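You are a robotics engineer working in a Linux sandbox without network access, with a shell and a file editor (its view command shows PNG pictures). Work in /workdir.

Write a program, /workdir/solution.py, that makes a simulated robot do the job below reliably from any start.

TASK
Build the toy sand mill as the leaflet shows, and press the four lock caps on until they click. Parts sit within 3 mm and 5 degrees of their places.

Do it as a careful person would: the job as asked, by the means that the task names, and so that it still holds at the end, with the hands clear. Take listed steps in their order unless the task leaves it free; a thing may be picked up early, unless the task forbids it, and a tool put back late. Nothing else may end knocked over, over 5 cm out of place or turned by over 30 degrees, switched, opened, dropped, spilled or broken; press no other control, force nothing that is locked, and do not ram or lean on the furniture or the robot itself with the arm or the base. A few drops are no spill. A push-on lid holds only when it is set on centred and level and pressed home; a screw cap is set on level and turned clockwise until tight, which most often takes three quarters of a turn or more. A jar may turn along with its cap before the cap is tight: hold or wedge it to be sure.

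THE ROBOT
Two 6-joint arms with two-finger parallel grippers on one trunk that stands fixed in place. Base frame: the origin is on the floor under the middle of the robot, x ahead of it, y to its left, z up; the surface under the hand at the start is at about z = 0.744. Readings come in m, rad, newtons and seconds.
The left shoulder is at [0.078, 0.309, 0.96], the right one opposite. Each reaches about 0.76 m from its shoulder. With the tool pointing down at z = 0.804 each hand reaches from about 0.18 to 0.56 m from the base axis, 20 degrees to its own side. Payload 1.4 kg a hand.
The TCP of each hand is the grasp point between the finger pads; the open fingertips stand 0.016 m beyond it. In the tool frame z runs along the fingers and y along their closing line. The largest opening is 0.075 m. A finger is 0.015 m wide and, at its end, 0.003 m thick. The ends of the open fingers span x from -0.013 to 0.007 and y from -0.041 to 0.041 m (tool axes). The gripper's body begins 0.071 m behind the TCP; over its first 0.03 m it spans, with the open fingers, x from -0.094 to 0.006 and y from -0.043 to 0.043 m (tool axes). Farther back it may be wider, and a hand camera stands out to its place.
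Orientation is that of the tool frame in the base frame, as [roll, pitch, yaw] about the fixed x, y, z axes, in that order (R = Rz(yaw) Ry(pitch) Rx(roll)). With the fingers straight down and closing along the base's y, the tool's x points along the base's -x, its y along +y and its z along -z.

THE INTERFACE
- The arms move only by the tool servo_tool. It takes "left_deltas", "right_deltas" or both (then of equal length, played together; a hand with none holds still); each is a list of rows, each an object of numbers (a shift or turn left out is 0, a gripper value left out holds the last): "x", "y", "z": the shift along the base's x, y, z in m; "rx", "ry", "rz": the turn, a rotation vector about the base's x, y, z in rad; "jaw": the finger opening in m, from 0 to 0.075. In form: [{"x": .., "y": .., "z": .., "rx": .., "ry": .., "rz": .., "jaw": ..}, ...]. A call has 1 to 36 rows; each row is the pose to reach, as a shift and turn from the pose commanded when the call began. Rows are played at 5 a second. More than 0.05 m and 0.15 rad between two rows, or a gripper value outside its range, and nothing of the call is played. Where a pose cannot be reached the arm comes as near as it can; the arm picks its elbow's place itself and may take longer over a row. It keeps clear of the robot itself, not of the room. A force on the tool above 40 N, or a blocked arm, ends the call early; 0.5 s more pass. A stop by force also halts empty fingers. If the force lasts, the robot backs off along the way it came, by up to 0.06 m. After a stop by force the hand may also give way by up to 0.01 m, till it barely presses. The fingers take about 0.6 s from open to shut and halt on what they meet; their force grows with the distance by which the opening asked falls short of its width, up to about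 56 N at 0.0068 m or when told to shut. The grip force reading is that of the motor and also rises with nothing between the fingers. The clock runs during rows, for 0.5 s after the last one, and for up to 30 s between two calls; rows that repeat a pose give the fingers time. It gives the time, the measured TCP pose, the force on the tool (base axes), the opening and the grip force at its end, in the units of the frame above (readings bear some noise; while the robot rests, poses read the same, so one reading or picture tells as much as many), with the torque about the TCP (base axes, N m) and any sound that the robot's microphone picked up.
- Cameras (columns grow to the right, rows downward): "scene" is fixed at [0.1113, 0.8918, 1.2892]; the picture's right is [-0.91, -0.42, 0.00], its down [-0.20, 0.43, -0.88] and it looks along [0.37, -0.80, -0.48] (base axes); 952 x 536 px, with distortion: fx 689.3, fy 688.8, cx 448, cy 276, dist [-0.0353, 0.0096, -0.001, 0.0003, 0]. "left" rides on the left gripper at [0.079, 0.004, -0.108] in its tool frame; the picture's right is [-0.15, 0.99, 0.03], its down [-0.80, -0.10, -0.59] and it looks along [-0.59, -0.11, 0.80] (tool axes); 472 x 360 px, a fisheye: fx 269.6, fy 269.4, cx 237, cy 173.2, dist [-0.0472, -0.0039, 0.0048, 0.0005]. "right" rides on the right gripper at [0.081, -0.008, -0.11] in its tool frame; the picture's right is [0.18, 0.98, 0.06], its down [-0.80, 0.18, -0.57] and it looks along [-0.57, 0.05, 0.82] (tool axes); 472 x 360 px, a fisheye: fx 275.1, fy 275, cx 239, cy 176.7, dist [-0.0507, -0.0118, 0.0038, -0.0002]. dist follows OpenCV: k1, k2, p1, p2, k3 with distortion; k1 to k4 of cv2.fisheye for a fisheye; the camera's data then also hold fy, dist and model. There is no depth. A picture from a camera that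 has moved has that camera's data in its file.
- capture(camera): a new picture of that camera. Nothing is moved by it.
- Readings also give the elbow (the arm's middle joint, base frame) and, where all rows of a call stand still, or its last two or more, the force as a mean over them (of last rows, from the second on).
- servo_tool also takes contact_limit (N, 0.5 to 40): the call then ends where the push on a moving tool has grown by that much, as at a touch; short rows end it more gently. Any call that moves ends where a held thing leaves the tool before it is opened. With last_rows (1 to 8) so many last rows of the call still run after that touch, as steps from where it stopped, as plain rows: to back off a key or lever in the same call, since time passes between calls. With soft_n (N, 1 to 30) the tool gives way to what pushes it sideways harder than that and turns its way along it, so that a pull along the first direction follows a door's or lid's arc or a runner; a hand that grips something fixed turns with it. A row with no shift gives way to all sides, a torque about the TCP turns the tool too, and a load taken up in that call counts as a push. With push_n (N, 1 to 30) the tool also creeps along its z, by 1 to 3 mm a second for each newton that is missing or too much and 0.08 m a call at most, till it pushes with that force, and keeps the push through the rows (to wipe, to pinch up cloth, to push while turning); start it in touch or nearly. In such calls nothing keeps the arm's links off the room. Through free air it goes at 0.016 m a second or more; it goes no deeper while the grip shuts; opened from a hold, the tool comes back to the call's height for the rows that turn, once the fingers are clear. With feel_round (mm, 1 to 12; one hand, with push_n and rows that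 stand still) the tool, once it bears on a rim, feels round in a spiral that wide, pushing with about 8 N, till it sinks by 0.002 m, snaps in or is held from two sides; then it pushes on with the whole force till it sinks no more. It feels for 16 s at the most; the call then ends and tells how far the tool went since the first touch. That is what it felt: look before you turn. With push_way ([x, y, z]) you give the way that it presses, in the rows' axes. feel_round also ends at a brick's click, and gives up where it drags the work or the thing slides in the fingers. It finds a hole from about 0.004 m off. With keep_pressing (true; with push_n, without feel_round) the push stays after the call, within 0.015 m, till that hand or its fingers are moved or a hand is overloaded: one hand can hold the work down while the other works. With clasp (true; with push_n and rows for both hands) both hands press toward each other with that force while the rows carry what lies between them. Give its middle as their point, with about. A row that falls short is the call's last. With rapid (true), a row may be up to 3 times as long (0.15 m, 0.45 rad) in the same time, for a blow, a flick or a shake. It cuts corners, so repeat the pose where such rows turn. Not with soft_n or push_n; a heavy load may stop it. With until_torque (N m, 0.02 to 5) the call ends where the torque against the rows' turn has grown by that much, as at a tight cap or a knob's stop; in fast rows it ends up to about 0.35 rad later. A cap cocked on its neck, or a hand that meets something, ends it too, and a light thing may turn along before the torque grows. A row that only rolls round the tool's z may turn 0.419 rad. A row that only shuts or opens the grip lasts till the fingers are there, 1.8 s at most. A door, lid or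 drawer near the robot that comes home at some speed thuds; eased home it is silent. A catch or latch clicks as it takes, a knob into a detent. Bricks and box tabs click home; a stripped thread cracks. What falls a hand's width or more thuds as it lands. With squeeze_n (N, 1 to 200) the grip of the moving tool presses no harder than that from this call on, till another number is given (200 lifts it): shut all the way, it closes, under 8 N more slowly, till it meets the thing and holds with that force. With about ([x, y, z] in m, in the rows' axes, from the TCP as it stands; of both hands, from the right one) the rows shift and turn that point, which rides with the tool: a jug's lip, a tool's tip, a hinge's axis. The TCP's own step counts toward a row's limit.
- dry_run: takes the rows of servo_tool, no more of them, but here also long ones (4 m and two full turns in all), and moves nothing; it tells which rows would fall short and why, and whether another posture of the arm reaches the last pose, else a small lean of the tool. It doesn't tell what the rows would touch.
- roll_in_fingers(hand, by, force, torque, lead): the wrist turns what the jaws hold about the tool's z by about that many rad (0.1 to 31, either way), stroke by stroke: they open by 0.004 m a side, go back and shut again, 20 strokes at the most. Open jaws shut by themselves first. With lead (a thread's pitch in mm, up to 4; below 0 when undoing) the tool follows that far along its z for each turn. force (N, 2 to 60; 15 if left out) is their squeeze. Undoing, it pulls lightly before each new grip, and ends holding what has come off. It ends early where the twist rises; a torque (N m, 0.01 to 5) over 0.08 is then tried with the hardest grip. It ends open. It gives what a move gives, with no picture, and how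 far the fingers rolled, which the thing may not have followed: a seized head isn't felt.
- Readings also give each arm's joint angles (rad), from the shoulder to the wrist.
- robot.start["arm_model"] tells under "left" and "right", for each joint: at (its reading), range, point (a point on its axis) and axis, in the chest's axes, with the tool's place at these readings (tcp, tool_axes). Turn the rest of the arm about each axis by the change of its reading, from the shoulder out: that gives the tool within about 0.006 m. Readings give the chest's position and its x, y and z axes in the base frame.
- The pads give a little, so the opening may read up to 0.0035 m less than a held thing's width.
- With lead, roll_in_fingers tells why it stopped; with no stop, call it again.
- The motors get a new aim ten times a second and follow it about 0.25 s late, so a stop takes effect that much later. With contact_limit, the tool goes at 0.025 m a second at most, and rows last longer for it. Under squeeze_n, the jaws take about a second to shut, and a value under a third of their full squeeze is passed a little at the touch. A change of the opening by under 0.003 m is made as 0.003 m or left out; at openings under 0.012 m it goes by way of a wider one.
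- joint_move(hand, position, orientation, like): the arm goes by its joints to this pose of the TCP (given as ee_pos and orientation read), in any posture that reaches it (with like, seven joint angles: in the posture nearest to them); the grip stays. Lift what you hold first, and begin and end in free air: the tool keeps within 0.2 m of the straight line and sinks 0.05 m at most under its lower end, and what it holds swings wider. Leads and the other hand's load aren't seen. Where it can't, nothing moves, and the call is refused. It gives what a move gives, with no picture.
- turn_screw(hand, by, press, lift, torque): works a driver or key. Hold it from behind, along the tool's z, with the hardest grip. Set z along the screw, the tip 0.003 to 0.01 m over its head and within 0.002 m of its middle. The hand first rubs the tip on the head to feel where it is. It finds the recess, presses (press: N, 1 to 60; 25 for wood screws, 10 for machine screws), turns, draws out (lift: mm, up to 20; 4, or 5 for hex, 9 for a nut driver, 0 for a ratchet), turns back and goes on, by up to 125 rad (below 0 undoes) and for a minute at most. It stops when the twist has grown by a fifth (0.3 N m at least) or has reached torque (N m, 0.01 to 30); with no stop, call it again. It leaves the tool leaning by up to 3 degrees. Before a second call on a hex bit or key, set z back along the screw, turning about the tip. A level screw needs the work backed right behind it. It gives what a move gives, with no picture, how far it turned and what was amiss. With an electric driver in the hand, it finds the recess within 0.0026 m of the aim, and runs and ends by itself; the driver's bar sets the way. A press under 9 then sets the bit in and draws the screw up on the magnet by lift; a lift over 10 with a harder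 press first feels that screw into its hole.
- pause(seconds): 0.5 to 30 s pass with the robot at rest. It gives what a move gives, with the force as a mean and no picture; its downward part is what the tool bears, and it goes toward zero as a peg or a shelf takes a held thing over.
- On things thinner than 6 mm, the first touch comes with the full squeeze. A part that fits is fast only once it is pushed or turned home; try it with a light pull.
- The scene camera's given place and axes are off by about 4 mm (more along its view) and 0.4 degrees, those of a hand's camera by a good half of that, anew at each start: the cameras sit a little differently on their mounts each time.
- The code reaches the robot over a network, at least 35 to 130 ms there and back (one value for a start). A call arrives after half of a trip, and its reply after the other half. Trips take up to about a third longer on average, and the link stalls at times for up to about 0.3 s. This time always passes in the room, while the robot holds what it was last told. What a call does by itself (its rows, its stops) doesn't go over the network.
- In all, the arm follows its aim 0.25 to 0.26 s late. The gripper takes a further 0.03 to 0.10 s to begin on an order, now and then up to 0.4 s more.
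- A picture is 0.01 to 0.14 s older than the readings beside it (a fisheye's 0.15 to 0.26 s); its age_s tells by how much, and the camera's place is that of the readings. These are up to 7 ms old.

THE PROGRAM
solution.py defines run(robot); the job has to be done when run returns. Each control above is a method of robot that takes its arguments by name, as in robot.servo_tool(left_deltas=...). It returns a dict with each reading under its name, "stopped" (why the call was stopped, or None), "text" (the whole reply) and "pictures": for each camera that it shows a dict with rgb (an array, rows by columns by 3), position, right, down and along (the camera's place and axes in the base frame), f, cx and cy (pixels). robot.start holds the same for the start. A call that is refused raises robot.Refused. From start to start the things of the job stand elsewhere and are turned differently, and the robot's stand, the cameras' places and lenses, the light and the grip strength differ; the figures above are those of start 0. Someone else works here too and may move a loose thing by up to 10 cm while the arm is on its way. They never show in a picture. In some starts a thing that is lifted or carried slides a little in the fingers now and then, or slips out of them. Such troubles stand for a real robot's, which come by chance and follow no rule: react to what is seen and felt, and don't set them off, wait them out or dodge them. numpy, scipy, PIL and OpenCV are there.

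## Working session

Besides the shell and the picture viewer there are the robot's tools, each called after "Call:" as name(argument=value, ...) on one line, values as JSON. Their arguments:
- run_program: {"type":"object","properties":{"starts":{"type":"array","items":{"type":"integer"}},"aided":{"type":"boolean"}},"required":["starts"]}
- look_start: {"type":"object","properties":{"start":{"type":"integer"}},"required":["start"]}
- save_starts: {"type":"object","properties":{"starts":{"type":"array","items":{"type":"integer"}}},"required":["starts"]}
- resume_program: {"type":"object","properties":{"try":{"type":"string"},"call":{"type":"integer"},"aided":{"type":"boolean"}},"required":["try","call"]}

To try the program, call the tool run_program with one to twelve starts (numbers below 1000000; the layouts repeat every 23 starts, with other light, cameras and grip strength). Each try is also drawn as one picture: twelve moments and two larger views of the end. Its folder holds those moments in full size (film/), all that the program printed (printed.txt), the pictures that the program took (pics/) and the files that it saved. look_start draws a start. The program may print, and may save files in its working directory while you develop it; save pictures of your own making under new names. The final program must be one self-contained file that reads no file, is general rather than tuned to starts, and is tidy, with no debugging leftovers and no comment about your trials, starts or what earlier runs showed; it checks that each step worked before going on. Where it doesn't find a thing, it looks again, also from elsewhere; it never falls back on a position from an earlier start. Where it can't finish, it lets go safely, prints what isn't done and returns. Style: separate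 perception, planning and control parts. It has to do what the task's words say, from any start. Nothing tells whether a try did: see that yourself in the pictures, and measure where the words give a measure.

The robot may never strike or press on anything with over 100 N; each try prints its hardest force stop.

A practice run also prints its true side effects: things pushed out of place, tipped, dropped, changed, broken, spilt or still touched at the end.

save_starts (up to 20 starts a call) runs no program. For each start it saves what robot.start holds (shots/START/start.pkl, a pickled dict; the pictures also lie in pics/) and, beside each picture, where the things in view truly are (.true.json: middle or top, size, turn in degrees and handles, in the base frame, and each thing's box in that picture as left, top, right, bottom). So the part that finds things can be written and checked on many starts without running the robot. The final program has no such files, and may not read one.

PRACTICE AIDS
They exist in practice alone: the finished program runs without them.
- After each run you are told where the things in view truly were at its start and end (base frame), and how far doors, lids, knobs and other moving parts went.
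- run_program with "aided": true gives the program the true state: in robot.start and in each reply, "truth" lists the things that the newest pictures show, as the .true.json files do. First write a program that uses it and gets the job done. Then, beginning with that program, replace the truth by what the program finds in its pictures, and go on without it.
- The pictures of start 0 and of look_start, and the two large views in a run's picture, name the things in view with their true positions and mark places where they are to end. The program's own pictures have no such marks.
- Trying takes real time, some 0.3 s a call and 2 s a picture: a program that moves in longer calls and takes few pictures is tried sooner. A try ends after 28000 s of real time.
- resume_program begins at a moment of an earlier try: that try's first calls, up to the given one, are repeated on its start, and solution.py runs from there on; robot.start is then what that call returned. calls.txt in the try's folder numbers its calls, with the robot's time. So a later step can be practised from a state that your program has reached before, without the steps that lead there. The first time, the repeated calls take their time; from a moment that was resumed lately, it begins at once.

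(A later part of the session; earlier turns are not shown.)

View /workdir/v/m0.jpg

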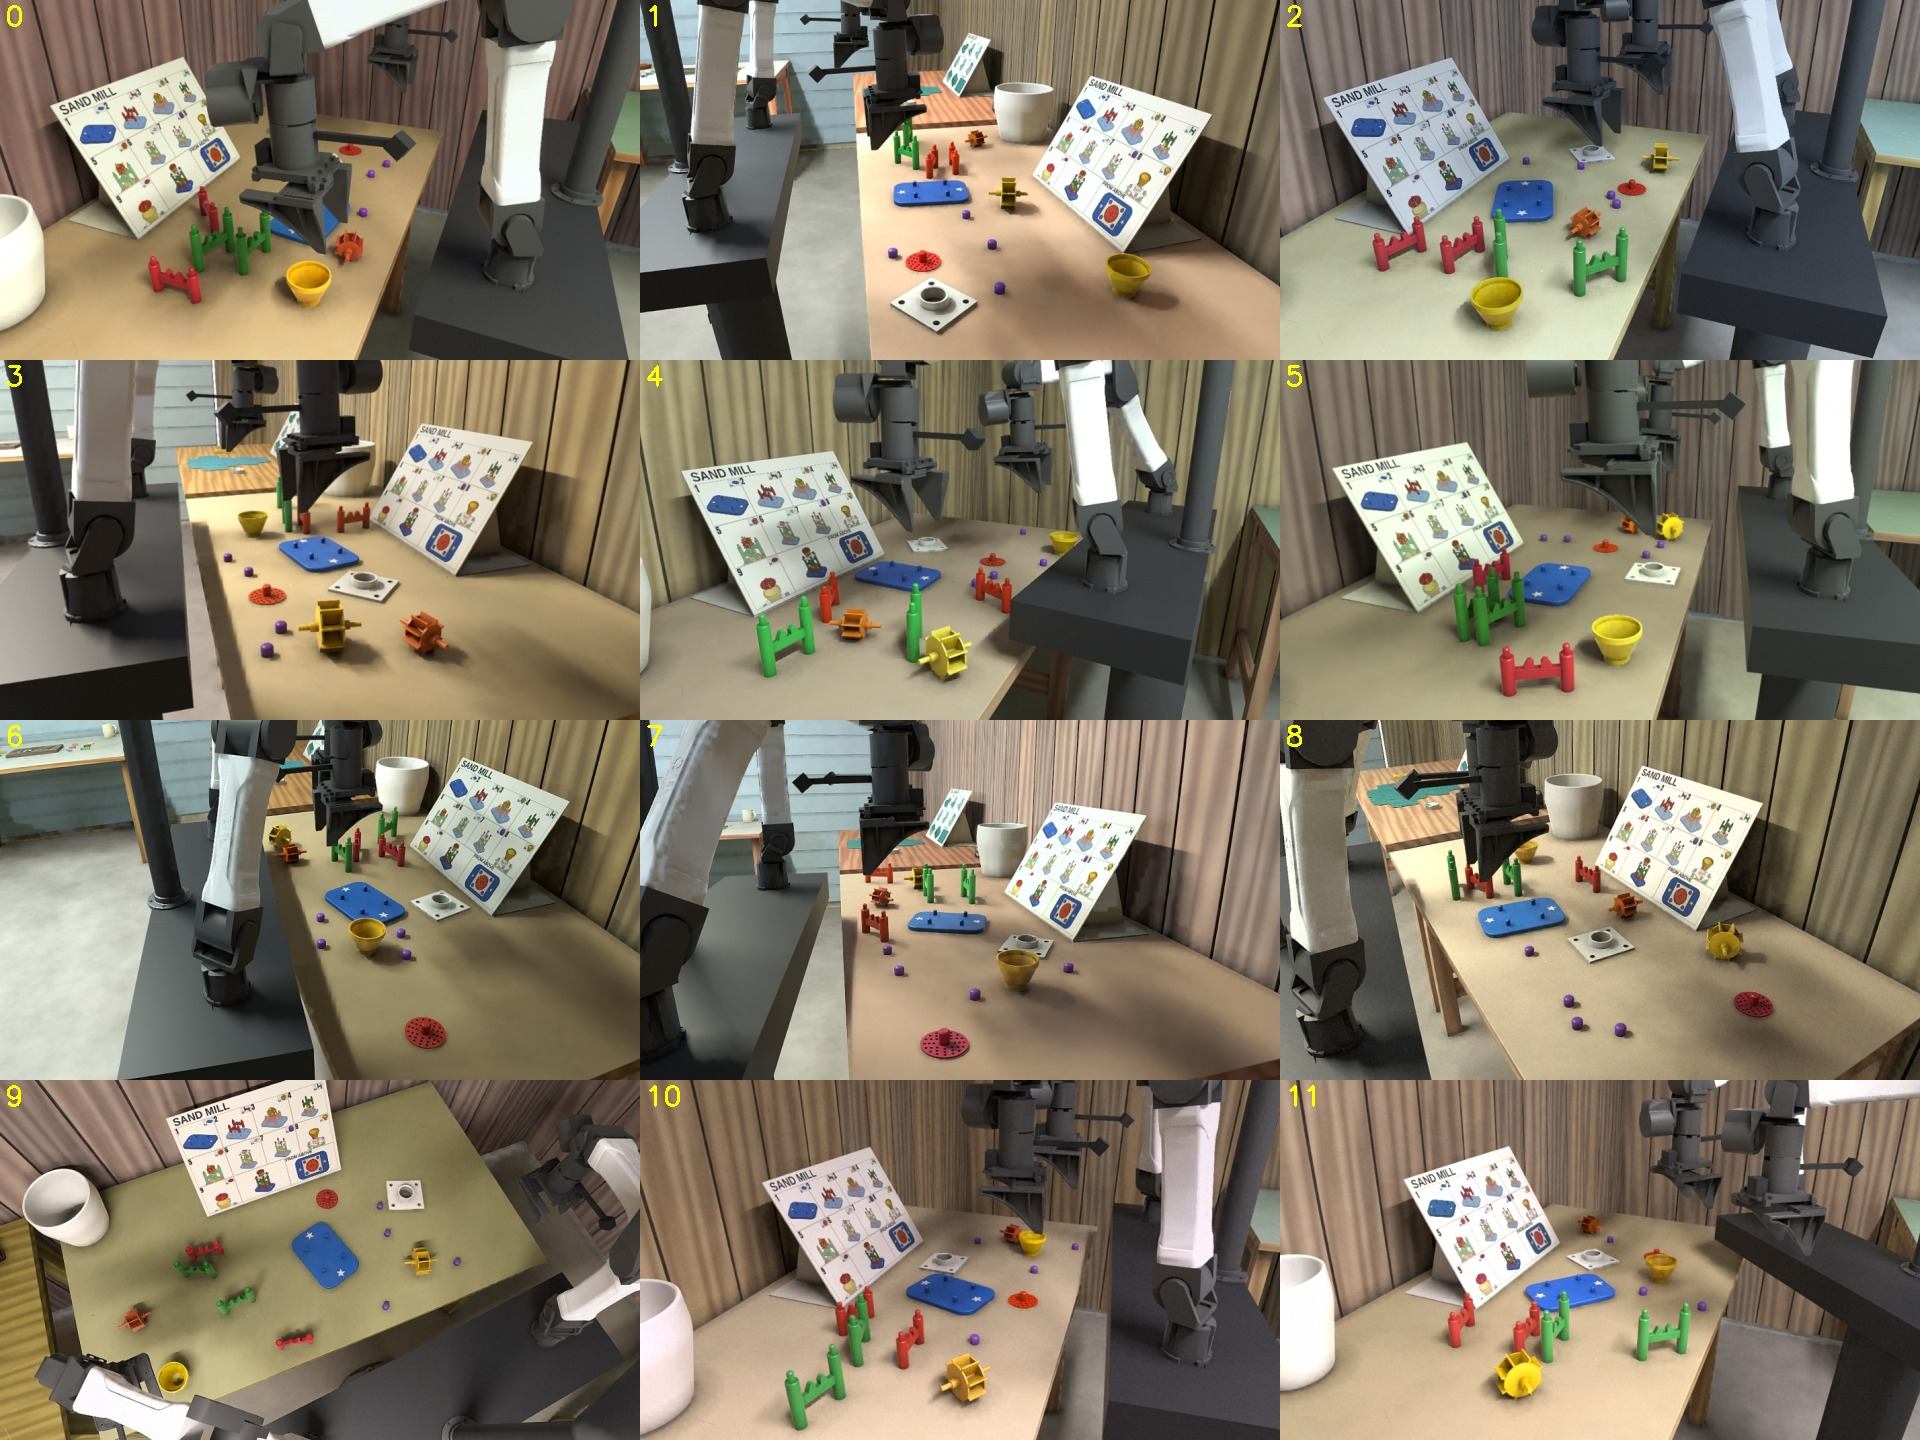

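View /workdir/v/m1.jpg

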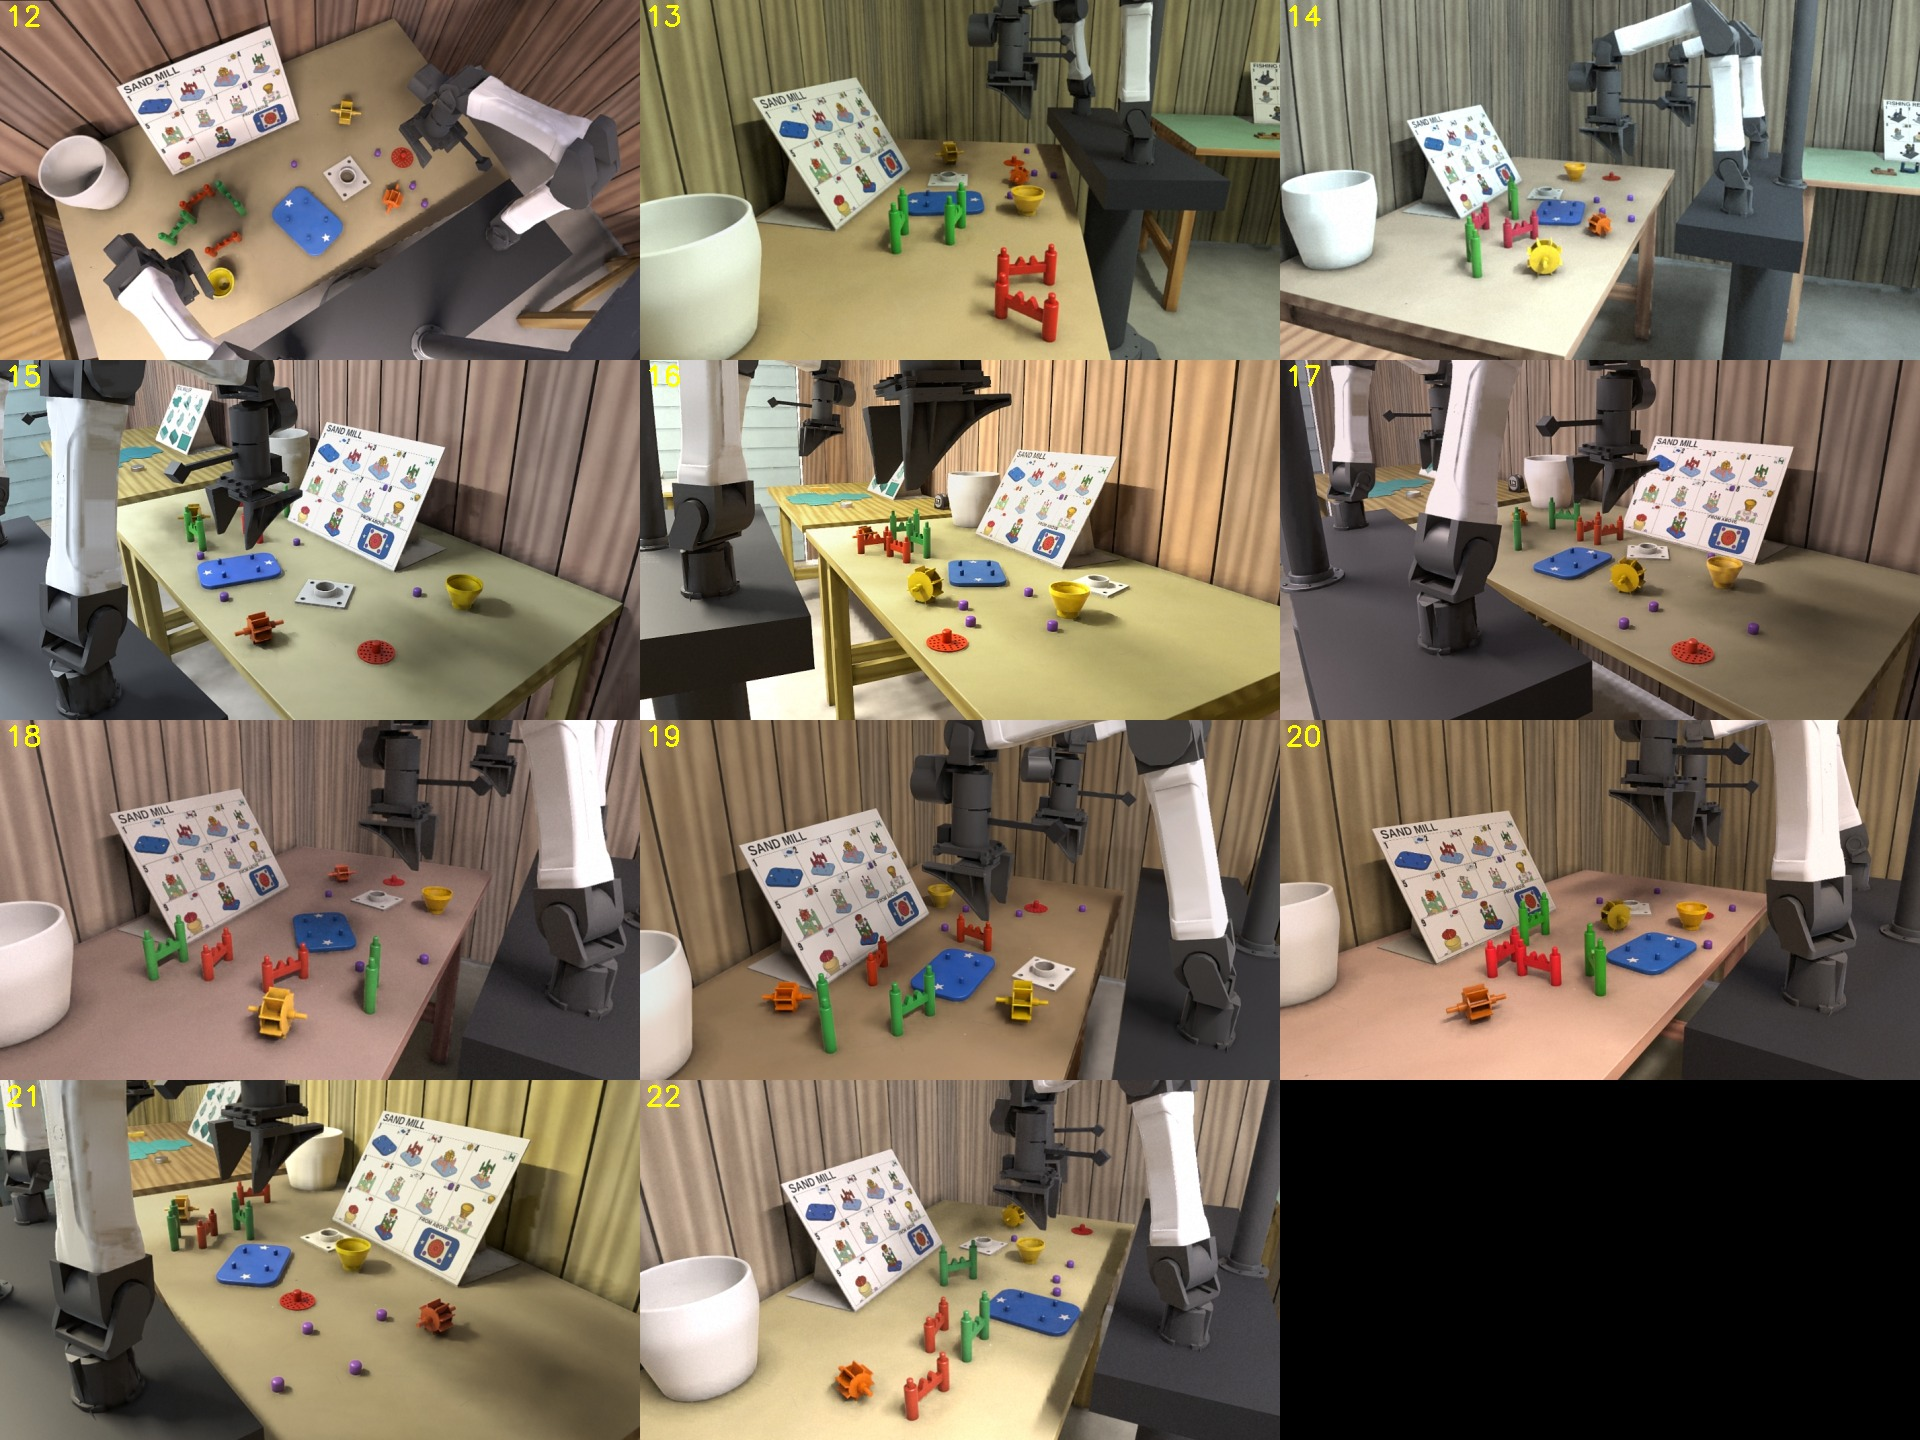

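```bash
cd /workdir; cat > t3.py <<'E'
import pickle, json, numpy as np, cv2
col={'mill base':(255,100,0),'short side frame':(0,0,255),'tall side frame':(0,180,0),'big paddle wheel':(0,200,230),'small paddle wheel':(0,120,255),'top deck':(150,150,150),'sand hopper':(0,220,220),'hopper sieve':(50,50,255),'lock cap':(200,0,150)}
ims=[];ALL={}
for s in range(23):
    seen={}
    for c in ['scene','left','right']:
        for t in json.load(open(f'shots/{s}/pics/000_{c}.true.json'))['things']:
            seen[(t['name'],tuple(t['centre']))]=t
    ALL[s]=list(seen.values())
    im=np.full((260,480,3),255,np.uint8)
    P=lambda x,y:(int(240-y*280),int(255-x*280))
    for sg in(1,-1):
        for r in (0.2,0.5,0.6): cv2.circle(im,P(0.06,0.3*sg),int(r*280),(220,220,220),1)
    for t in seen.values():
        if t['name'] not in col: print(s,t);continue
        a=np.radians(t['yaw']);R=np.array([[np.cos(a),-np.sin(a)],[np.sin(a),np.cos(a)]])
        if t['name'] in('sand hopper','hopper sieve','lock cap'):
            cv2.circle(im,P(*t['centre'][:2]),int(t['size'][0]*140+.5),col[t['name']],-1);continue
        pts=[P(*(R@(np.array(t['size'][:2])*k/2)+t['centre'][:2])) for k in([1,1],[1,-1],[-1,-1],[-1,1])]
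        cv2.fillPoly(im,[np.array(pts)],col[t['name']])
    cv2.putText(im,str(s),(5,25),0,0.9,(0,0,0),2);cv2.rectangle(im,(0,0),(479,259),(0,0,0))
    ims.append(im)
    r=lambda t,sg:np.hypot(t['centre'][0]-0.06,t['centre'][1]-0.3*sg)
    b=[t for t in seen.values() if t['name']=='mill base'][0]
    print(s,'base L %.2f R %.2f'%(r(b,1),r(b,-1)),' far:',[(t['name'],round(min(r(t,1),r(t,-1)),2).item()) for t in seen.values() if not .2<min(r(t,1),r(t,-1))<.58])
ims.append(ims[0]*0)
cv2.imwrite('v/top.png',np.vstack([np.hstack(ims[4*i:4*i+4]) for i in range(6)]))
pickle.dump(ALL,open('layouts.pkl','wb'))
E
python3 t3.py; which gcc g++ cc clang; python3 -V; python3 -c "import numba" ; python3 -c "import matplotlib"; python3 -c "import mujoco"
```

```text
0 base L 0.43 R 0.57  far: [('short side frame', 0.58), ('big paddle wheel', 0.64)]
1 base L 0.53 R 0.51  far: [('big paddle wheel', 0.6), ('small paddle wheel', 0.64), ('sand hopper', 0.68)]
2 base L 0.53 R 0.66  far: [('short side frame', 0.61), ('lock cap', 0.65)]
3 base L 0.45 R 0.54  far: []
4 base L 0.48 R 0.71  far: [('top deck', 0.63)]
5 base L 0.51 R 0.64  far: [('short side frame', 0.62), ('lock cap', 0.63)]
6 {'name': 'leaflet', 'centre': [0.731, 0.15, 0.882], 'size': [0.42, 0.193, 0.265], 'yaw': -85.0, 'tilt': 0, 'foot_top_z': [0.749, 1.015], 'box': [169, 255, 381, 393]}
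6 base L 0.40 R 0.47  far: [('small paddle wheel', 0.19), ('leaflet', 0.69)]
7 base L 0.38 R 0.72  far: [('lock cap', 0.62)]
8 base L 0.42 R 0.54  far: [('short side frame', 0.59), ('big paddle wheel', 0.69), ('small paddle wheel', 0.66), ('hopper sieve', 0.64)]
9 base L 0.51 R 0.57  far: [('short side frame', 0.59), ('hopper sieve', 0.66)]
10 base L 0.53 R 0.55  far: [('short side frame', 0.6), ('lock cap', 0.2)]
11 base L 0.83 R 0.52  far: [('short side frame', 0.66), ('short side frame', 0.76), ('big paddle wheel', 0.73), ('tall side frame', 0.62)]
12 base L 0.39 R 0.49  far: [('lock cap', 0.19)]
13 base L 0.44 R 0.75  far: []
14 base L 0.50 R 0.69  far: [('short side frame', 0.61), ('tall side frame', 0.6), ('top deck', 0.66), ('sand hopper', 0.62)]
15 base L 0.50 R 0.55  far: [('short side frame', 0.65), ('tall side frame', 0.7), ('sand hopper', 0.67), ('lock cap', 0.63), ('lock cap', 0.66)]
16 base L 0.62 R 0.60  far: [('mill base', 0.6), ('top deck', 0.73)]
17 base L 0.48 R 0.55  far: [('short side frame', 0.61), ('top deck', 0.67), ('sand hopper', 0.59), ('lock cap', 0.72)]
18 base L 0.53 R 0.60  far: [('tall side frame', 0.65), ('small paddle wheel', 0.6), ('lock cap', 0.59)]
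19 base L 0.46 R 0.59  far: [('small paddle wheel', 0.65), ('sand hopper', 0.61)]
20 base L 0.44 R 0.47  far: [('tall side frame', 0.64), ('lock cap', 0.64)]
21 base L 0.44 R 0.51  far: [('top deck', 0.61)]
22 base L 0.33 R 0.50  far: []
Python 3.13.15which: no gcc in (/usr/local/sbin:/usr/local/bin:/usr/sbin:/usr/bin:/sbin:/bin)
which: no g++ in (/usr/local/sbin:/usr/local/bin:/usr/sbin:/usr/bin:/sbin:/bin)
which: no cc in (/usr/local/sbin:/usr/local/bin:/usr/sbin:/usr/bin:/sbin:/bin)
which: no clang in (/usr/local/sbin:/usr/local/bin:/usr/sbin:/usr/bin:/sbin:/bin)
Traceback (most recent call last):
  File "<string>", line 1, in <module>
    import numba
ModuleNotFoundError: No module named 'numba'
Traceback (most recent call last):
  File "<string>", line 1, in <module>
    import matplotlib
ModuleNotFoundError: No module named 'matplotlib'
```

View /workdir/v/top.png

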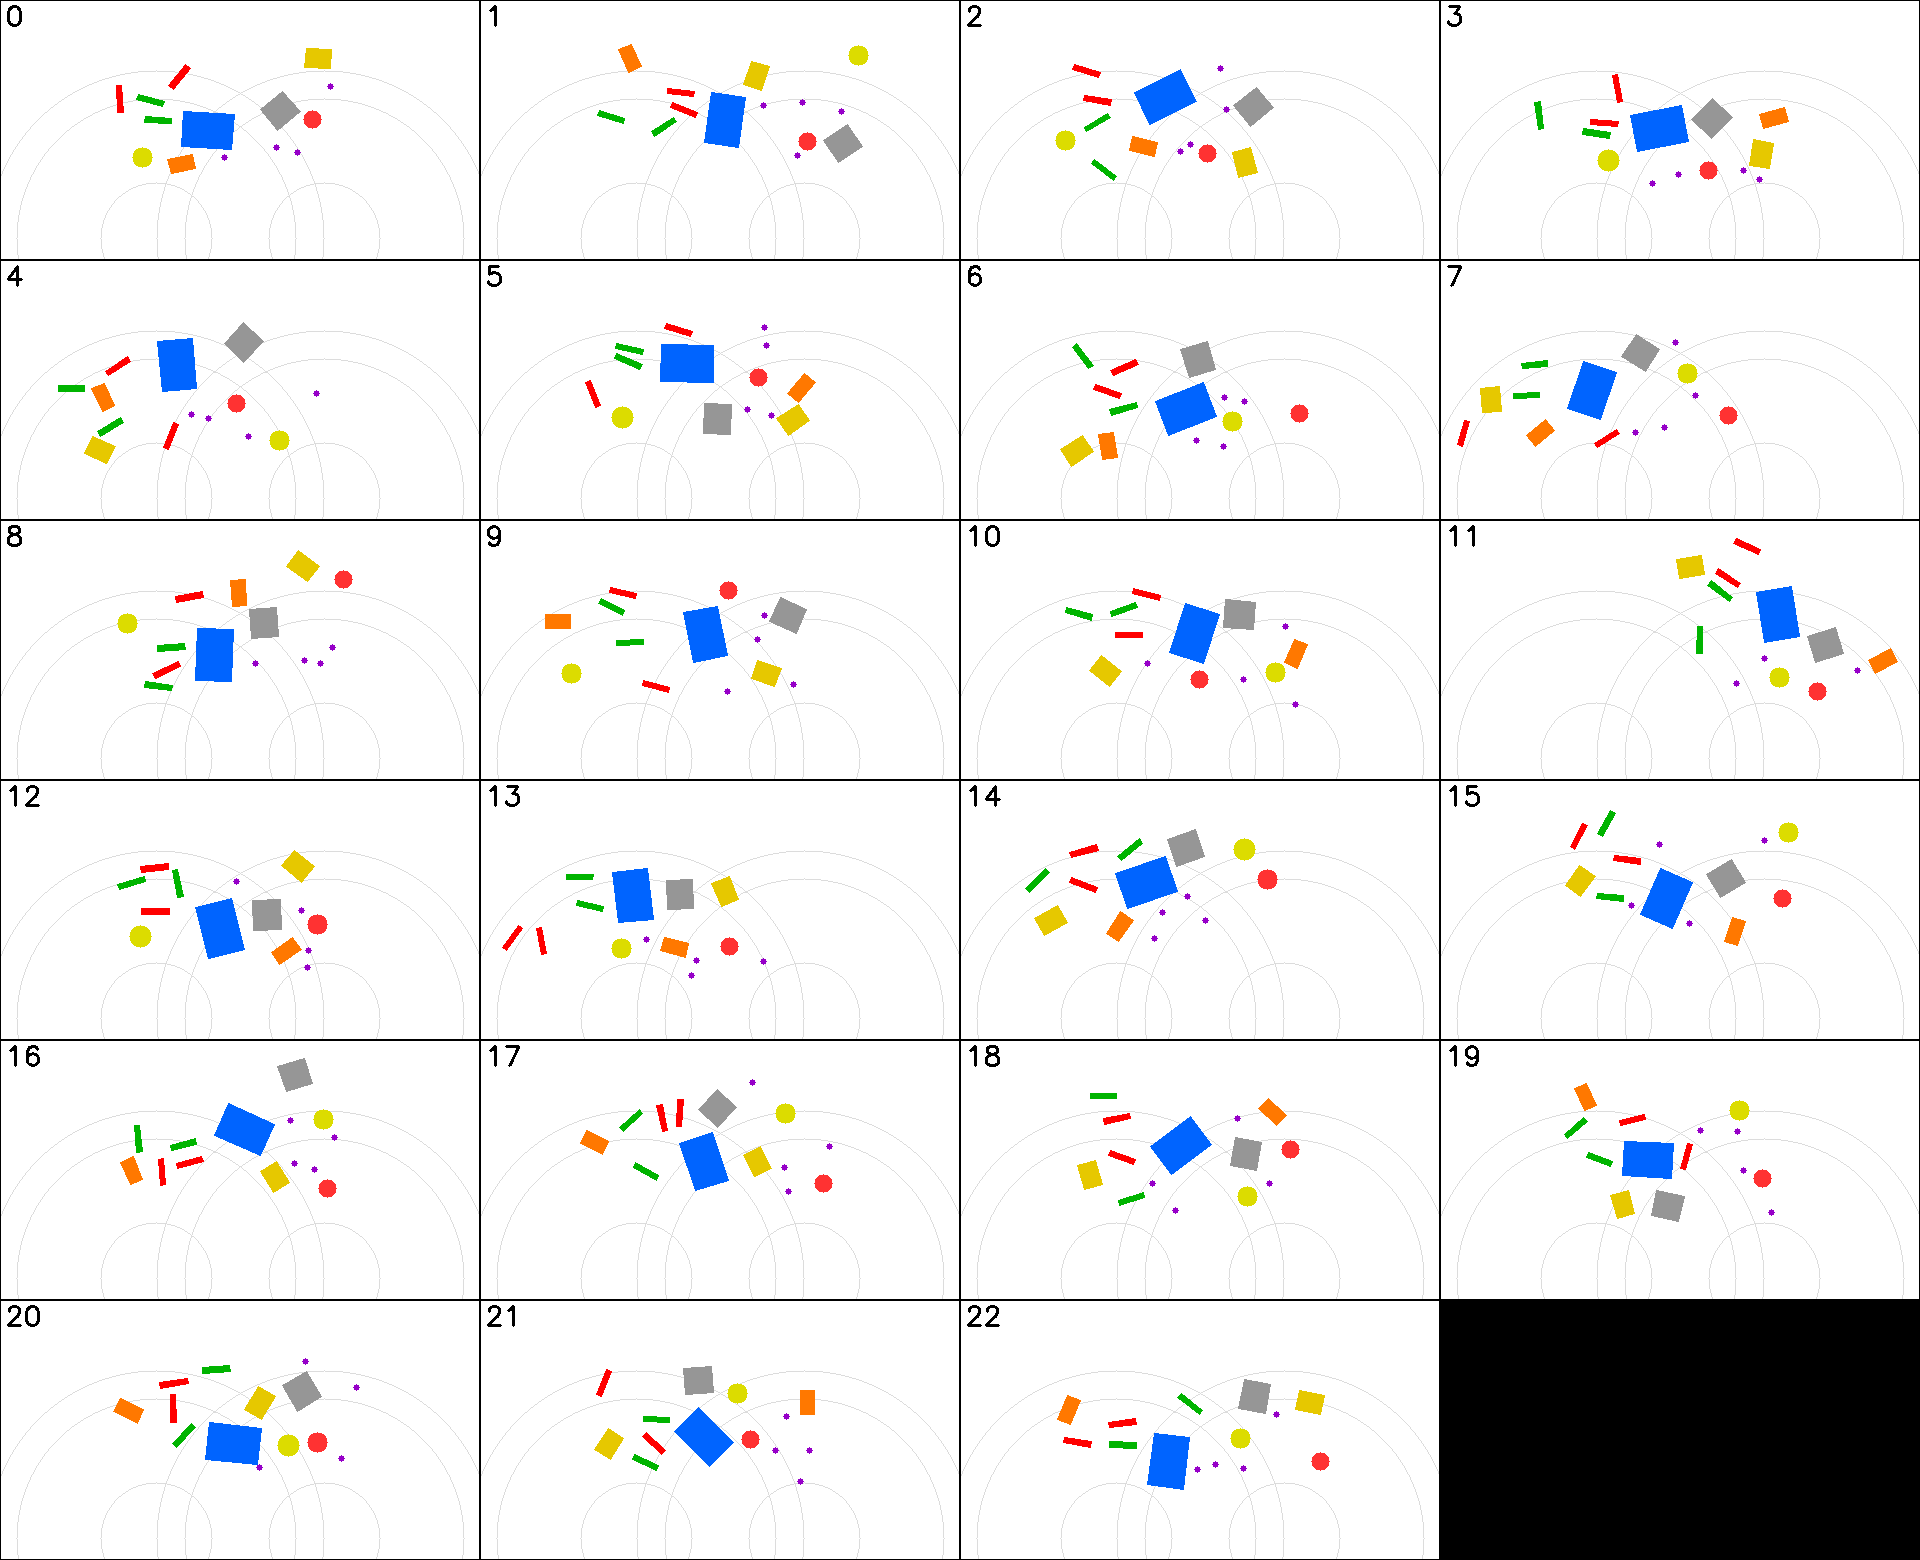

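Call:
look_start(start=9)

```text
time: 0.0
left_ee_pos: [0.286, 0.5662, 0.9551]
left_orientation: [3.124, -0.002, -3.124]
left_force: [-0.8, -0.3, 0.1]
left_moment: [0.0, -0.02, 0.0]
left_finger_gap: 0.0749
left_grip_force: 0.1
left_joint angles: [-0.773, 0.408, 0.0, 1.429, 1.293, 1.585, -0.756]
left_elbow: [0.1492, 0.3871, 1.2021]
right_ee_pos: [0.2852, -0.4257, 0.9541]
right_orientation: [3.136, -0.01, 3.131]
right_force: [0.5, -0.1, 0.0]
right_moment: [0.0, 0.01, 0.0]
right_finger_gap: 0.0749
right_grip_force: 0.1
right_joint angles: [-0.44, 0.112, 0.0, 1.812, 1.229, 1.571, -0.428]
right_elbow: [0.1051, -0.321, 1.2222]
chest position: [0.0002, 0.0001, 0.9602]
chest axes: [[1.0, -0.0002, 0.0], [0.0002, 1.0, 0.0], [0.0, 0.0, 1.0]]
pictures: runs/003_start9/pics/000_scene.png, runs/003_start9/pics/000_right.png, runs/003_start9/pics/000_left.png
```

View /workdir/runs/003_start9/pics/000_scene.png

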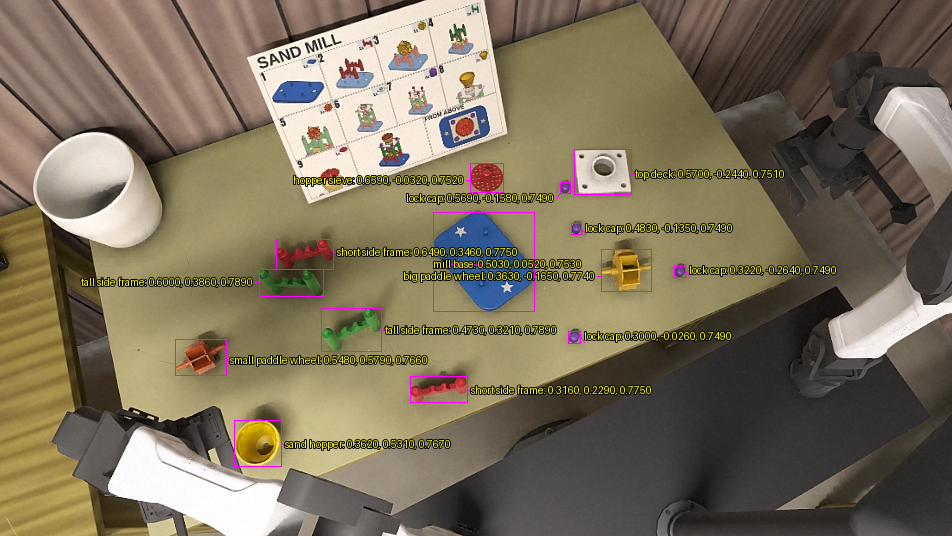

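```bash
cd /workdir; cat > t4.py <<'E'
import pickle, json, numpy as np, cv2
crops=[]
def crop(s,name,cam='scene',k=0):
    d=pickle.load(open(f'shots/{s}/start.pkl','rb'))
    ts=[t for t in json.load(open(f'shots/{s}/pics/000_{cam}.true.json'))['things'] if t['name']==name and 'box' in t]
    ts.sort(key=lambda t:-(t['box'][2]-t['box'][0])*(t['box'][3]-t['box'][1]))
    b=ts[k]['box'];c=((b[0]+b[2])/2,(b[1]+b[3])/2);w=int(max(b[2]-b[0],b[3]-b[1])*1.2)
    im=cv2.getRectSubPix(d['pictures'][cam]['rgb'],(w,w),c)
    crops.append(cv2.resize(im[:,:,::-1],(400,400),interpolation=cv2.INTER_CUBIC))
crop(5,'short side frame');crop(4,'tall side frame');crop(3,'big paddle wheel');crop(20,'small paddle wheel')
crop(1,'top deck');crop(2,'sand hopper');crop(7,'hopper sieve');crop(3,'lock cap')
crop(22,'mill base');crop(16,'sand hopper');crop(16,'big paddle wheel');crop(3,'top deck')
cv2.imwrite('v/a.jpg',np.vstack([np.hstack(crops[4*i:4*i+4]) for i in range(3)]),[1,92])
E
python3 t4.py
```

```text
(no output)
```

View /workdir/v/a.jpg

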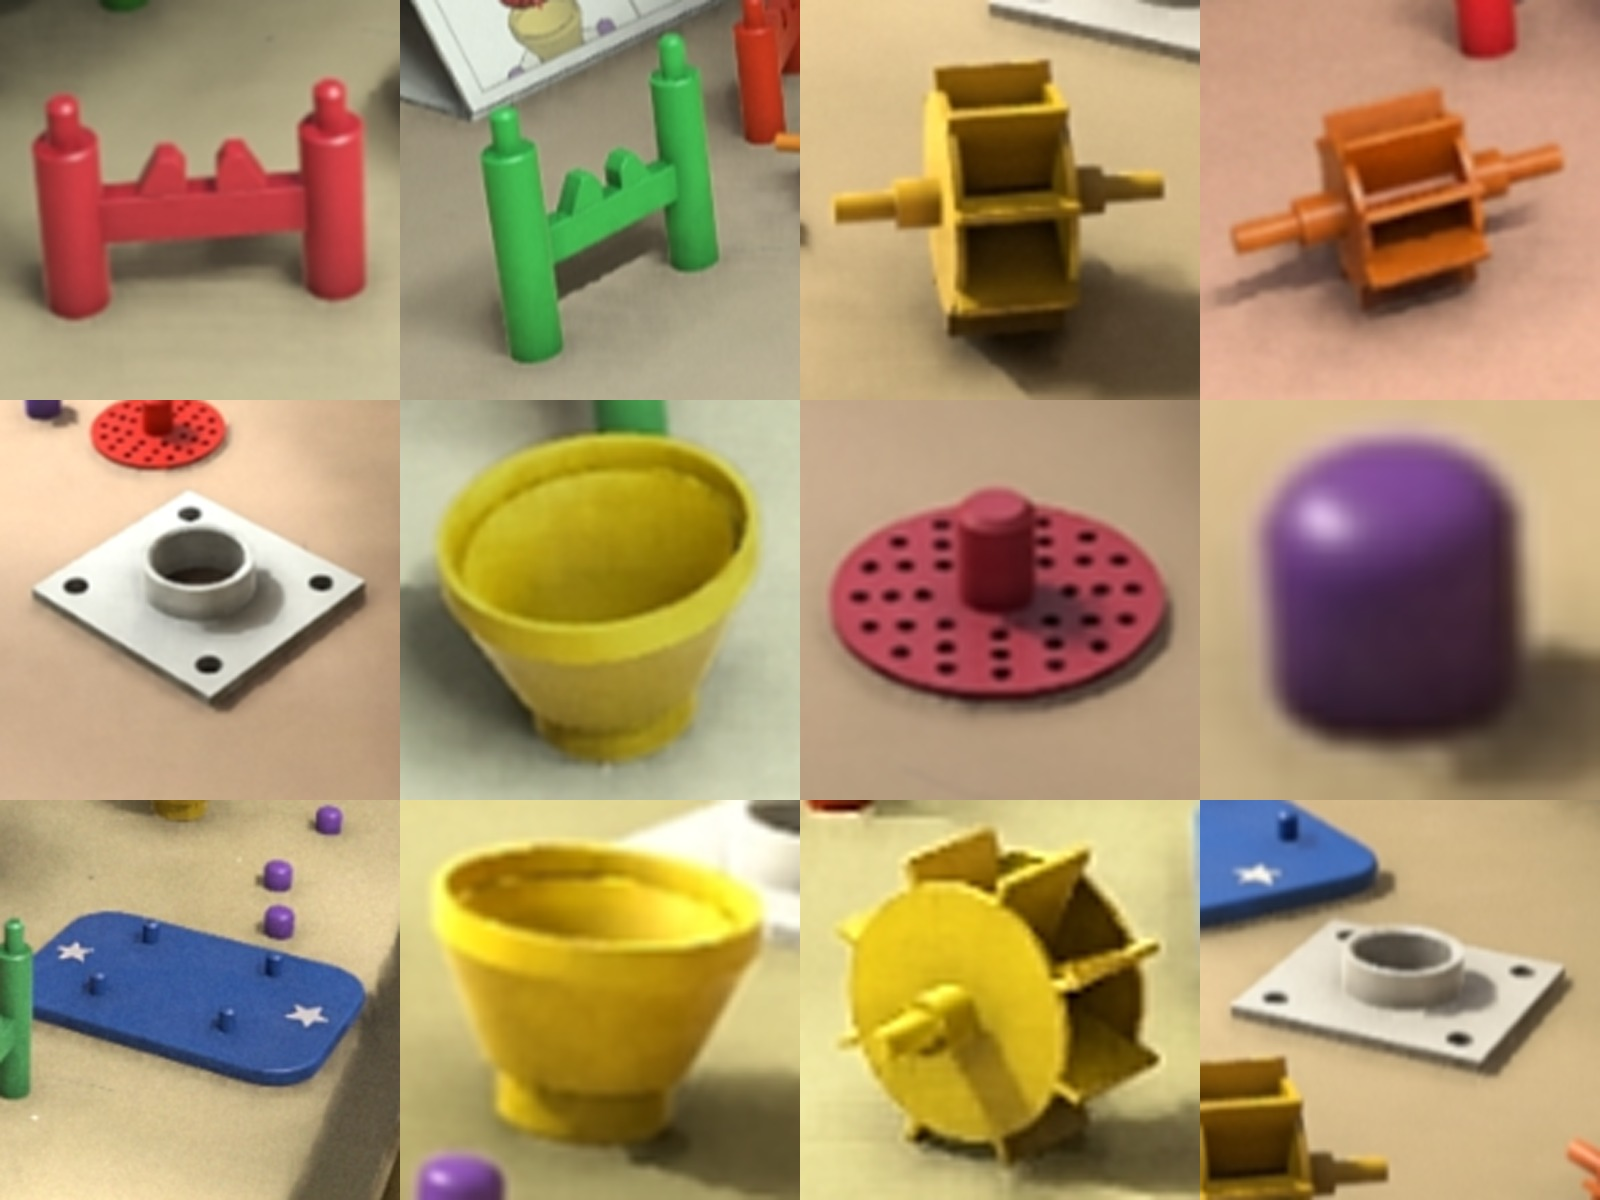

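```bash
cd /workdir; mkdir -p src; cat > t5.py <<'E'
import pickle, numpy as np
from scipy.spatial.transform import Rotation as Ro
from scipy.optimize import least_squares
np.set_printoptions(precision=4,suppress=True,linewidth=160)
def fk(q,side,p):
    s=-1 if side=='left' else 1
    a0=s*q[0];a5=s*(q[5]-np.pi/2);a6=s*q[6]
    R0=Ro.from_rotvec([0,0,a0]).as_matrix()
    d=lambda a:np.array([np.sin(a),0,np.cos(a)])
    pit=q[1]+q[3]+q[4]
    W=np.array([p[0],0,0])+p[1]*d(q[1])+p[2]*d(q[1]+q[3]+p[3])+p[4]*d(pit)
    R=Ro.from_rotvec([0,pit,0]).as_matrix()@Ro.from_rotvec([a5,0,0]).as_matrix()@Ro.from_rotvec([0,0,a6]).as_matrix()
    return np.array([0.06,-0.3*s,0])+R0@(W+R@np.array([p[5],p[7],p[6]])),R0@R
D=[]
for s in range(23):
    d=pickle.load(open(f'shots/{s}/start.pkl','rb'))
    for h in('left','right'):
        m=d['arm_model'][h];D.append((m['at'],h,np.array(m['tcp']),np.array(m['tool_axes'])))
        R=Ro.from_euler('xyz',d[h+'_orientation']).as_matrix();c=d['pictures'][h]
        if s<8: print(s,h,R.T@(c['position']-d[h+'_ee_pos']),R.T@c['right'],R.T@c['along'],c['f'],c['cx'],c['cy'],c['rgb'].shape)
p=[0.02,0.264,0.25224,-0.2401,0.074,0.0445,0.166,0]
r=least_squares(lambda x:np.concatenate([fk(q,h,x)[0]-t for q,h,t,R in D]+[(x-p)*0.1]),p)
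print(r.x,np.abs(r.fun).max(),max(np.abs(fk(q,h,p)[1]-R.T).max() for q,h,t,R in D))
E
python3 t5.py
```

```text
0 left [ 0.0789  0.0048 -0.1075] [-0.1435  0.9892  0.0285] [-0.5859 -0.1081  0.8032] 269.6 237.0 173.2 (360, 472, 3)
0 right [ 0.0802 -0.0085 -0.1094] [0.1797 0.9817 0.0628] [-0.5712  0.0522  0.8191] 275.1 239.0 176.7 (360, 472, 3)
1 left [ 0.0839  0.0149 -0.111 ] [-0.0941  0.9936 -0.0628] [-0.6068 -0.0074  0.7949] 264.1 241.8 171.7 (360, 472, 3)
1 right [ 0.0858 -0.0087 -0.1112] [0.1185 0.9893 0.085 ] [-0.6224  0.0073  0.7826] 269.9 239.4 178.4 (360, 472, 3)
2 left [ 0.0848  0.0036 -0.1085] [-0.0141  0.9997 -0.0196] [-0.5665  0.0082  0.8239] 254.3 236.9 178.8 (360, 472, 3)
2 right [ 0.0794 -0.014  -0.1102] [ 0.1385  0.9901 -0.02  ] [-0.5656  0.0957  0.8191] 266.6 241.8 184.3 (360, 472, 3)
3 left [ 0.0781  0.0039 -0.1063] [-0.1119  0.9912  0.0712] [-0.5339 -0.1204  0.837 ] 270.7 231.7 178.6 (360, 472, 3)
3 right [ 0.0815 -0.0065 -0.1052] [ 0.0194  0.9998 -0.0009] [-0.6503  0.0132  0.7597] 264.9 242.6 184.8 (360, 472, 3)
4 left [ 0.0851  0.0136 -0.1101] [-0.0464  0.9988 -0.0169] [-0.6279 -0.0161  0.7781] 282.1 227.2 174.3 (360, 472, 3)
4 right [ 0.0813 -0.0058 -0.1058] [0.1294 0.9898 0.0594] [-0.6688  0.0429  0.7421] 280.8 243.8 184.2 (360, 472, 3)
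5 left [ 0.0783  0.0143 -0.1086] [-0.072   0.9969  0.0293] [-0.5389 -0.0636  0.84  ] 270.0 242.3 179.1 (360, 472, 3)
5 right [ 0.0791 -0.0098 -0.1098] [0.1715 0.9851 0.0144] [-0.6683  0.1056  0.7364] 278.2 237.2 185.6 (360, 472, 3)
6 left [ 0.0874  0.0105 -0.1084] [-0.0985  0.9922  0.0772] [-0.6054 -0.1212  0.7866] 266.6 244.4 174.1 (360, 472, 3)
6 right [ 0.0801 -0.0091 -0.1113] [ 0.1432  0.9891 -0.0341] [-0.5566  0.1091  0.8236] 276.0 236.8 178.7 (360, 472, 3)
7 left [ 0.0842  0.0087 -0.1103] [-0.1547  0.9839 -0.0888] [-0.6311 -0.0292  0.7751] 272.1 227.2 181.3 (360, 472, 3)
7 right [ 0.0863 -0.0099 -0.1086] [ 0.1291  0.9902 -0.0527] [-0.6267  0.1226  0.7695] 269.4 232.7 175.9 (360, 472, 3)
[ 0.02    0.264   0.2523 -0.2399  0.0743  0.044   0.166  -0.    ] 7.938143127550479e-05 0.00021318945571792945
```

```bash
cd /workdir; cat > src/a_head.py <<'E'
import itertools
import math

import cv2
import numpy as np
from scipy import ndimage
from scipy.spatial.transform import Rotation

# ======================================================================================
# Geometry and arm kinematics
# ======================================================================================

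EX, EY, EZ = np.eye(3)
HANDS = ("left", "right")


def unit(v):
    v = np.asarray(v, float)
    return v / np.maximum(np.linalg.norm(v, axis=-1, keepdims=True), 1e-12)


def rot(vector):
    return cv2.Rodrigues(np.asarray(vector, float))[0]


def rotvec(matrix):
    return Rotation.from_matrix(matrix).as_rotvec()


def pose(position=(0, 0, 0), turn=None):
    T = np.eye(4)
    T[:3, 3] = position
    if turn is not None:
        T[:3, :3] = turn
    return T


def inverse(T):
    return pose(-T[:3, :3].T @ T[:3, 3], T[:3, :3].T)


def apply(T, points):
    return np.asarray(points, float) @ T[:3, :3].T + T[:3, 3]


def shifted(T, shift):
    return pose(T[:3, 3] + shift, T[:3, :3])


def difference(A, B):
    """Shift and turn, in the outer frame's axes, that take pose B to pose A."""
    return np.r_[A[:3, 3] - B[:3, 3], rotvec(A[:3, :3] @ B[:3, :3].T)]


def moved(T, step):
    return pose(T[:3, 3] + step[:3], rot(step[3:6]) @ T[:3, :3])


def heading(T):
    return math.atan2(T[1, 0], T[0, 0])


def wrap(angle, period=2 * math.pi):
    return (angle + period / 2) % period - period / 2


class Kinematics:
    """Closed-form model of one arm. Joints: yaw, shoulder, elbow, wrist pitch, wrist swing, roll."""

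    OFFSET, UPPER, FORE, FORE_BEND, WRIST = 0.02, 0.264, 0.2523, -0.24, 0.0743
    TCP = np.array([0.044, 0.0, 0.166])
    LOW = np.array([-2.5, -1.53589, 0.03491, -1.53589, -1.53589, -2.05949])
    HIGH = np.array([2.5, 2.05949, 3.05433, 1.53589, 1.53589, 2.05949])

    def __init__(self, hand, start):
        self.sign = -1 if hand == "left" else 1
        axis_point = start["arm_model"][hand]["point"][0]
        self.origin = np.array([axis_point[0], axis_point[1], round(start["chest position"][2], 3)])

    def joints(self, reading):
        q, s = reading, self.sign
        return np.array([s * q[0], q[1], q[3], q[4], s * (q[5] - math.pi / 2), s * q[6]])

    def chain(self, q):
        """Tool pose, and a point on and the direction of each joint's axis."""
        yaw = rot(EZ * q[0])
        out, side = yaw[:, 0], yaw[:, 1]
        along = lambda angle: out * math.sin(angle) + EZ * math.cos(angle)
        shoulder = self.origin + self.OFFSET * out
        elbow = shoulder + self.UPPER * along(q[1])
        wrist = elbow + self.FORE * along(q[1] + q[2] + self.FORE_BEND)
        pitch = q[1] + q[2] + q[3]
        centre = wrist + self.WRIST * along(pitch)
        pitched = yaw @ rot(EY * pitch)
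        tool = pitched @ rot(EX * q[4]) @ rot(EZ * q[5])
        points = np.array([self.origin, shoulder, elbow, wrist, centre, centre])
        axes = np.array([EZ, side, side, side, pitched[:, 0], tool[:, 2]])
        return pose(centre + tool @ self.TCP, tool), points, axes

    def forward(self, q):
        return self.chain(q)[0]

    def jacobian(self, q):
        T, points, axes = self.chain(q)
        return np.vstack([np.cross(axes, T[:3, 3] - points).T, axes.T])

    def inverse(self, T):
        """Joint angles for a tool pose, or None where it lies beyond the arm's length."""
        R = T[:3, :3]
        centre = T[:3, 3] - R @ self.TCP - self.origin
        yaw = math.atan2(centre[1], centre[0])
        local = rot(-EZ * yaw) @ R
        swing = -math.asin(min(1.0, max(-1.0, local[1, 2])))
        pitch = math.atan2(local[0, 2], local[2, 2]) % (2 * math.pi)
        roll = math.atan2(local[1, 0], local[1, 1])
        r = math.hypot(centre[0], centre[1]) - self.OFFSET - self.WRIST * math.sin(pitch)
        h = centre[2] - self.WRIST * math.cos(pitch)
        cos_bend = (r * r + h * h - self.UPPER ** 2 - self.FORE ** 2) / (2 * self.UPPER * self.FORE)
        if abs(cos_bend) > 1:
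            return None
        bend = math.acos(cos_bend)
        shoulder = math.atan2(r, h) - math.atan2(self.FORE * math.sin(bend), self.UPPER + self.FORE * cos_bend)
        elbow = bend - self.FORE_BEND
        return np.array([yaw, shoulder, elbow, pitch - shoulder - elbow, swing, roll])

    def slack(self, q):
        """Distance in rad to the nearest joint limit or to the stretched elbow."""
        if q is None:
            return -1.0
        return min((q - self.LOW).min(), (self.HIGH - q).min(), q[2] + self.FORE_BEND - 0.1)
E
cat > src/x_log.py <<'E'

import pickle, time, os
class Logged:
    """Development wrapper that records each call."""
    def __init__(self, robot):
        self.r = robot; self.start = robot.start; self.Refused = robot.Refused
        self.f = open('log.pkl', 'wb'); self.n = 0
        self.put('start', {}, robot.start)
    def put(self, name, kw, out):
        o = dict(out); o['pictures'] = {c: dict(p, rgb=cv2.imencode('.png', p['rgb'])[1]) for c, p in (out.get('pictures') or {}).items()}
        pickle.dump((name, kw, o), self.f); self.f.flush(); self.n += 1
    def __getattr__(self, name):
        fn = getattr(self.r, name)
        def call(**kw):
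            t = time.time(); out = fn(**kw); out['wall'] = time.time() - t
            self.put(name, kw, out)
            return out
        return call
E
cat > src/e1.py <<'E'

np.set_printoptions(precision=4,suppress=True,linewidth=200)
class A:
    def __init__(s,robot,h):
        s.r=robot;s.h=h;s.k=Kinematics(h,robot.start);s.read(robot.start);s.cmd=s.T.copy()
    def read(s,o):
        s.o=o;s.T=pose(o[s.h+'_ee_pos'],Rotation.from_euler('xyz',o[s.h+'_orientation']).as_matrix());s.q=s.k.joints(o[s.h+'_joint angles'])
    def go(s,T,hold=1,step=0.03,jaw=None,**kw):
        d=difference(T,s.cmd);n=max(1,int(np.ceil(max(np.linalg.norm(d[:3])/step,np.linalg.norm(d[3:])/0.12))))
        rows=[dict(zip(('x','y','z','rx','ry','rz'),map(float,d*min(1,(i+1)/n)))) for i in range(n+hold)]
        if jaw is not None:
            for r in rows:r['jaw']=jaw
        o=s.r.servo_tool(**{s.h+'_deltas':rows},**kw);s.read(o);s.cmd=T
        qc=s.k.inverse(T)
        print(s.h,T[:3,3],'err',difference(s.T,T)*1000,'dq',None if qc is None else ((s.q-qc)*1000).round(0),o[s.h+'_force'],o['stopped'],list(o['pictures']),round(o['wall'],2))
        return o
DOWN=np.array([[-1,0,0],[0,1,0],[0,0,-1.]])
def tool(p,yaw,tilt): return pose(p,rot(EZ*yaw)@rot(-EY*tilt)@DOWN)
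def run(robot):
    print(os.getcwd(),os.cpu_count())
    robot=Logged(robot)
    L=A(robot,'left');R=A(robot,'right')
    o=L.go(L.cmd,3);print(o['text'],o.keys())
    R.go(R.cmd,3)
    L.go(tool([0.40,0.25,0.95],-0.3,0.3))
    o=robot.capture(camera='left');print(o['text'],o.keys(),o['wall'])
    for ax in range(3):
        for sg in(1,-1):
            for i in range(6): L.go(shifted(L.cmd,np.eye(3)[ax]*0.002*sg),0)
    L.go(L.cmd,10)
    o=robot.dry_run(left_deltas=[dict(x=0.1),dict(x=0.5)]);print(o)
    o=robot.pause(seconds=0.5);print(o['text'],o['wall'])
    L.go(tool([0.43,0.13,0.86],-0.4,0.4));robot.capture(camera='left');o=robot.capture(camera='scene');print(o['wall'])
    L.go(tool([0.43,0.13,0.81],-0.4,0.2));robot.capture(camera='left')
    L.go(tool([0.45,0.2,0.95],-0.4,0.6))
    L.go(tool([0.55,0.05,1.0],-0.4,0.8));robot.capture(camera='left')
    R.go(tool([0.5,-0.16,0.83],0.3,0.3));robot.capture(camera='right')
    R.go(R.cmd,5,jaw=0.02);robot.capture(camera='right')
    R.go(R.cmd,5,jaw=0.0);robot.capture(camera='right')
E
cat src/a_head.py src/x_log.py src/e1.py > solution.py
```

```text
(no output)
```

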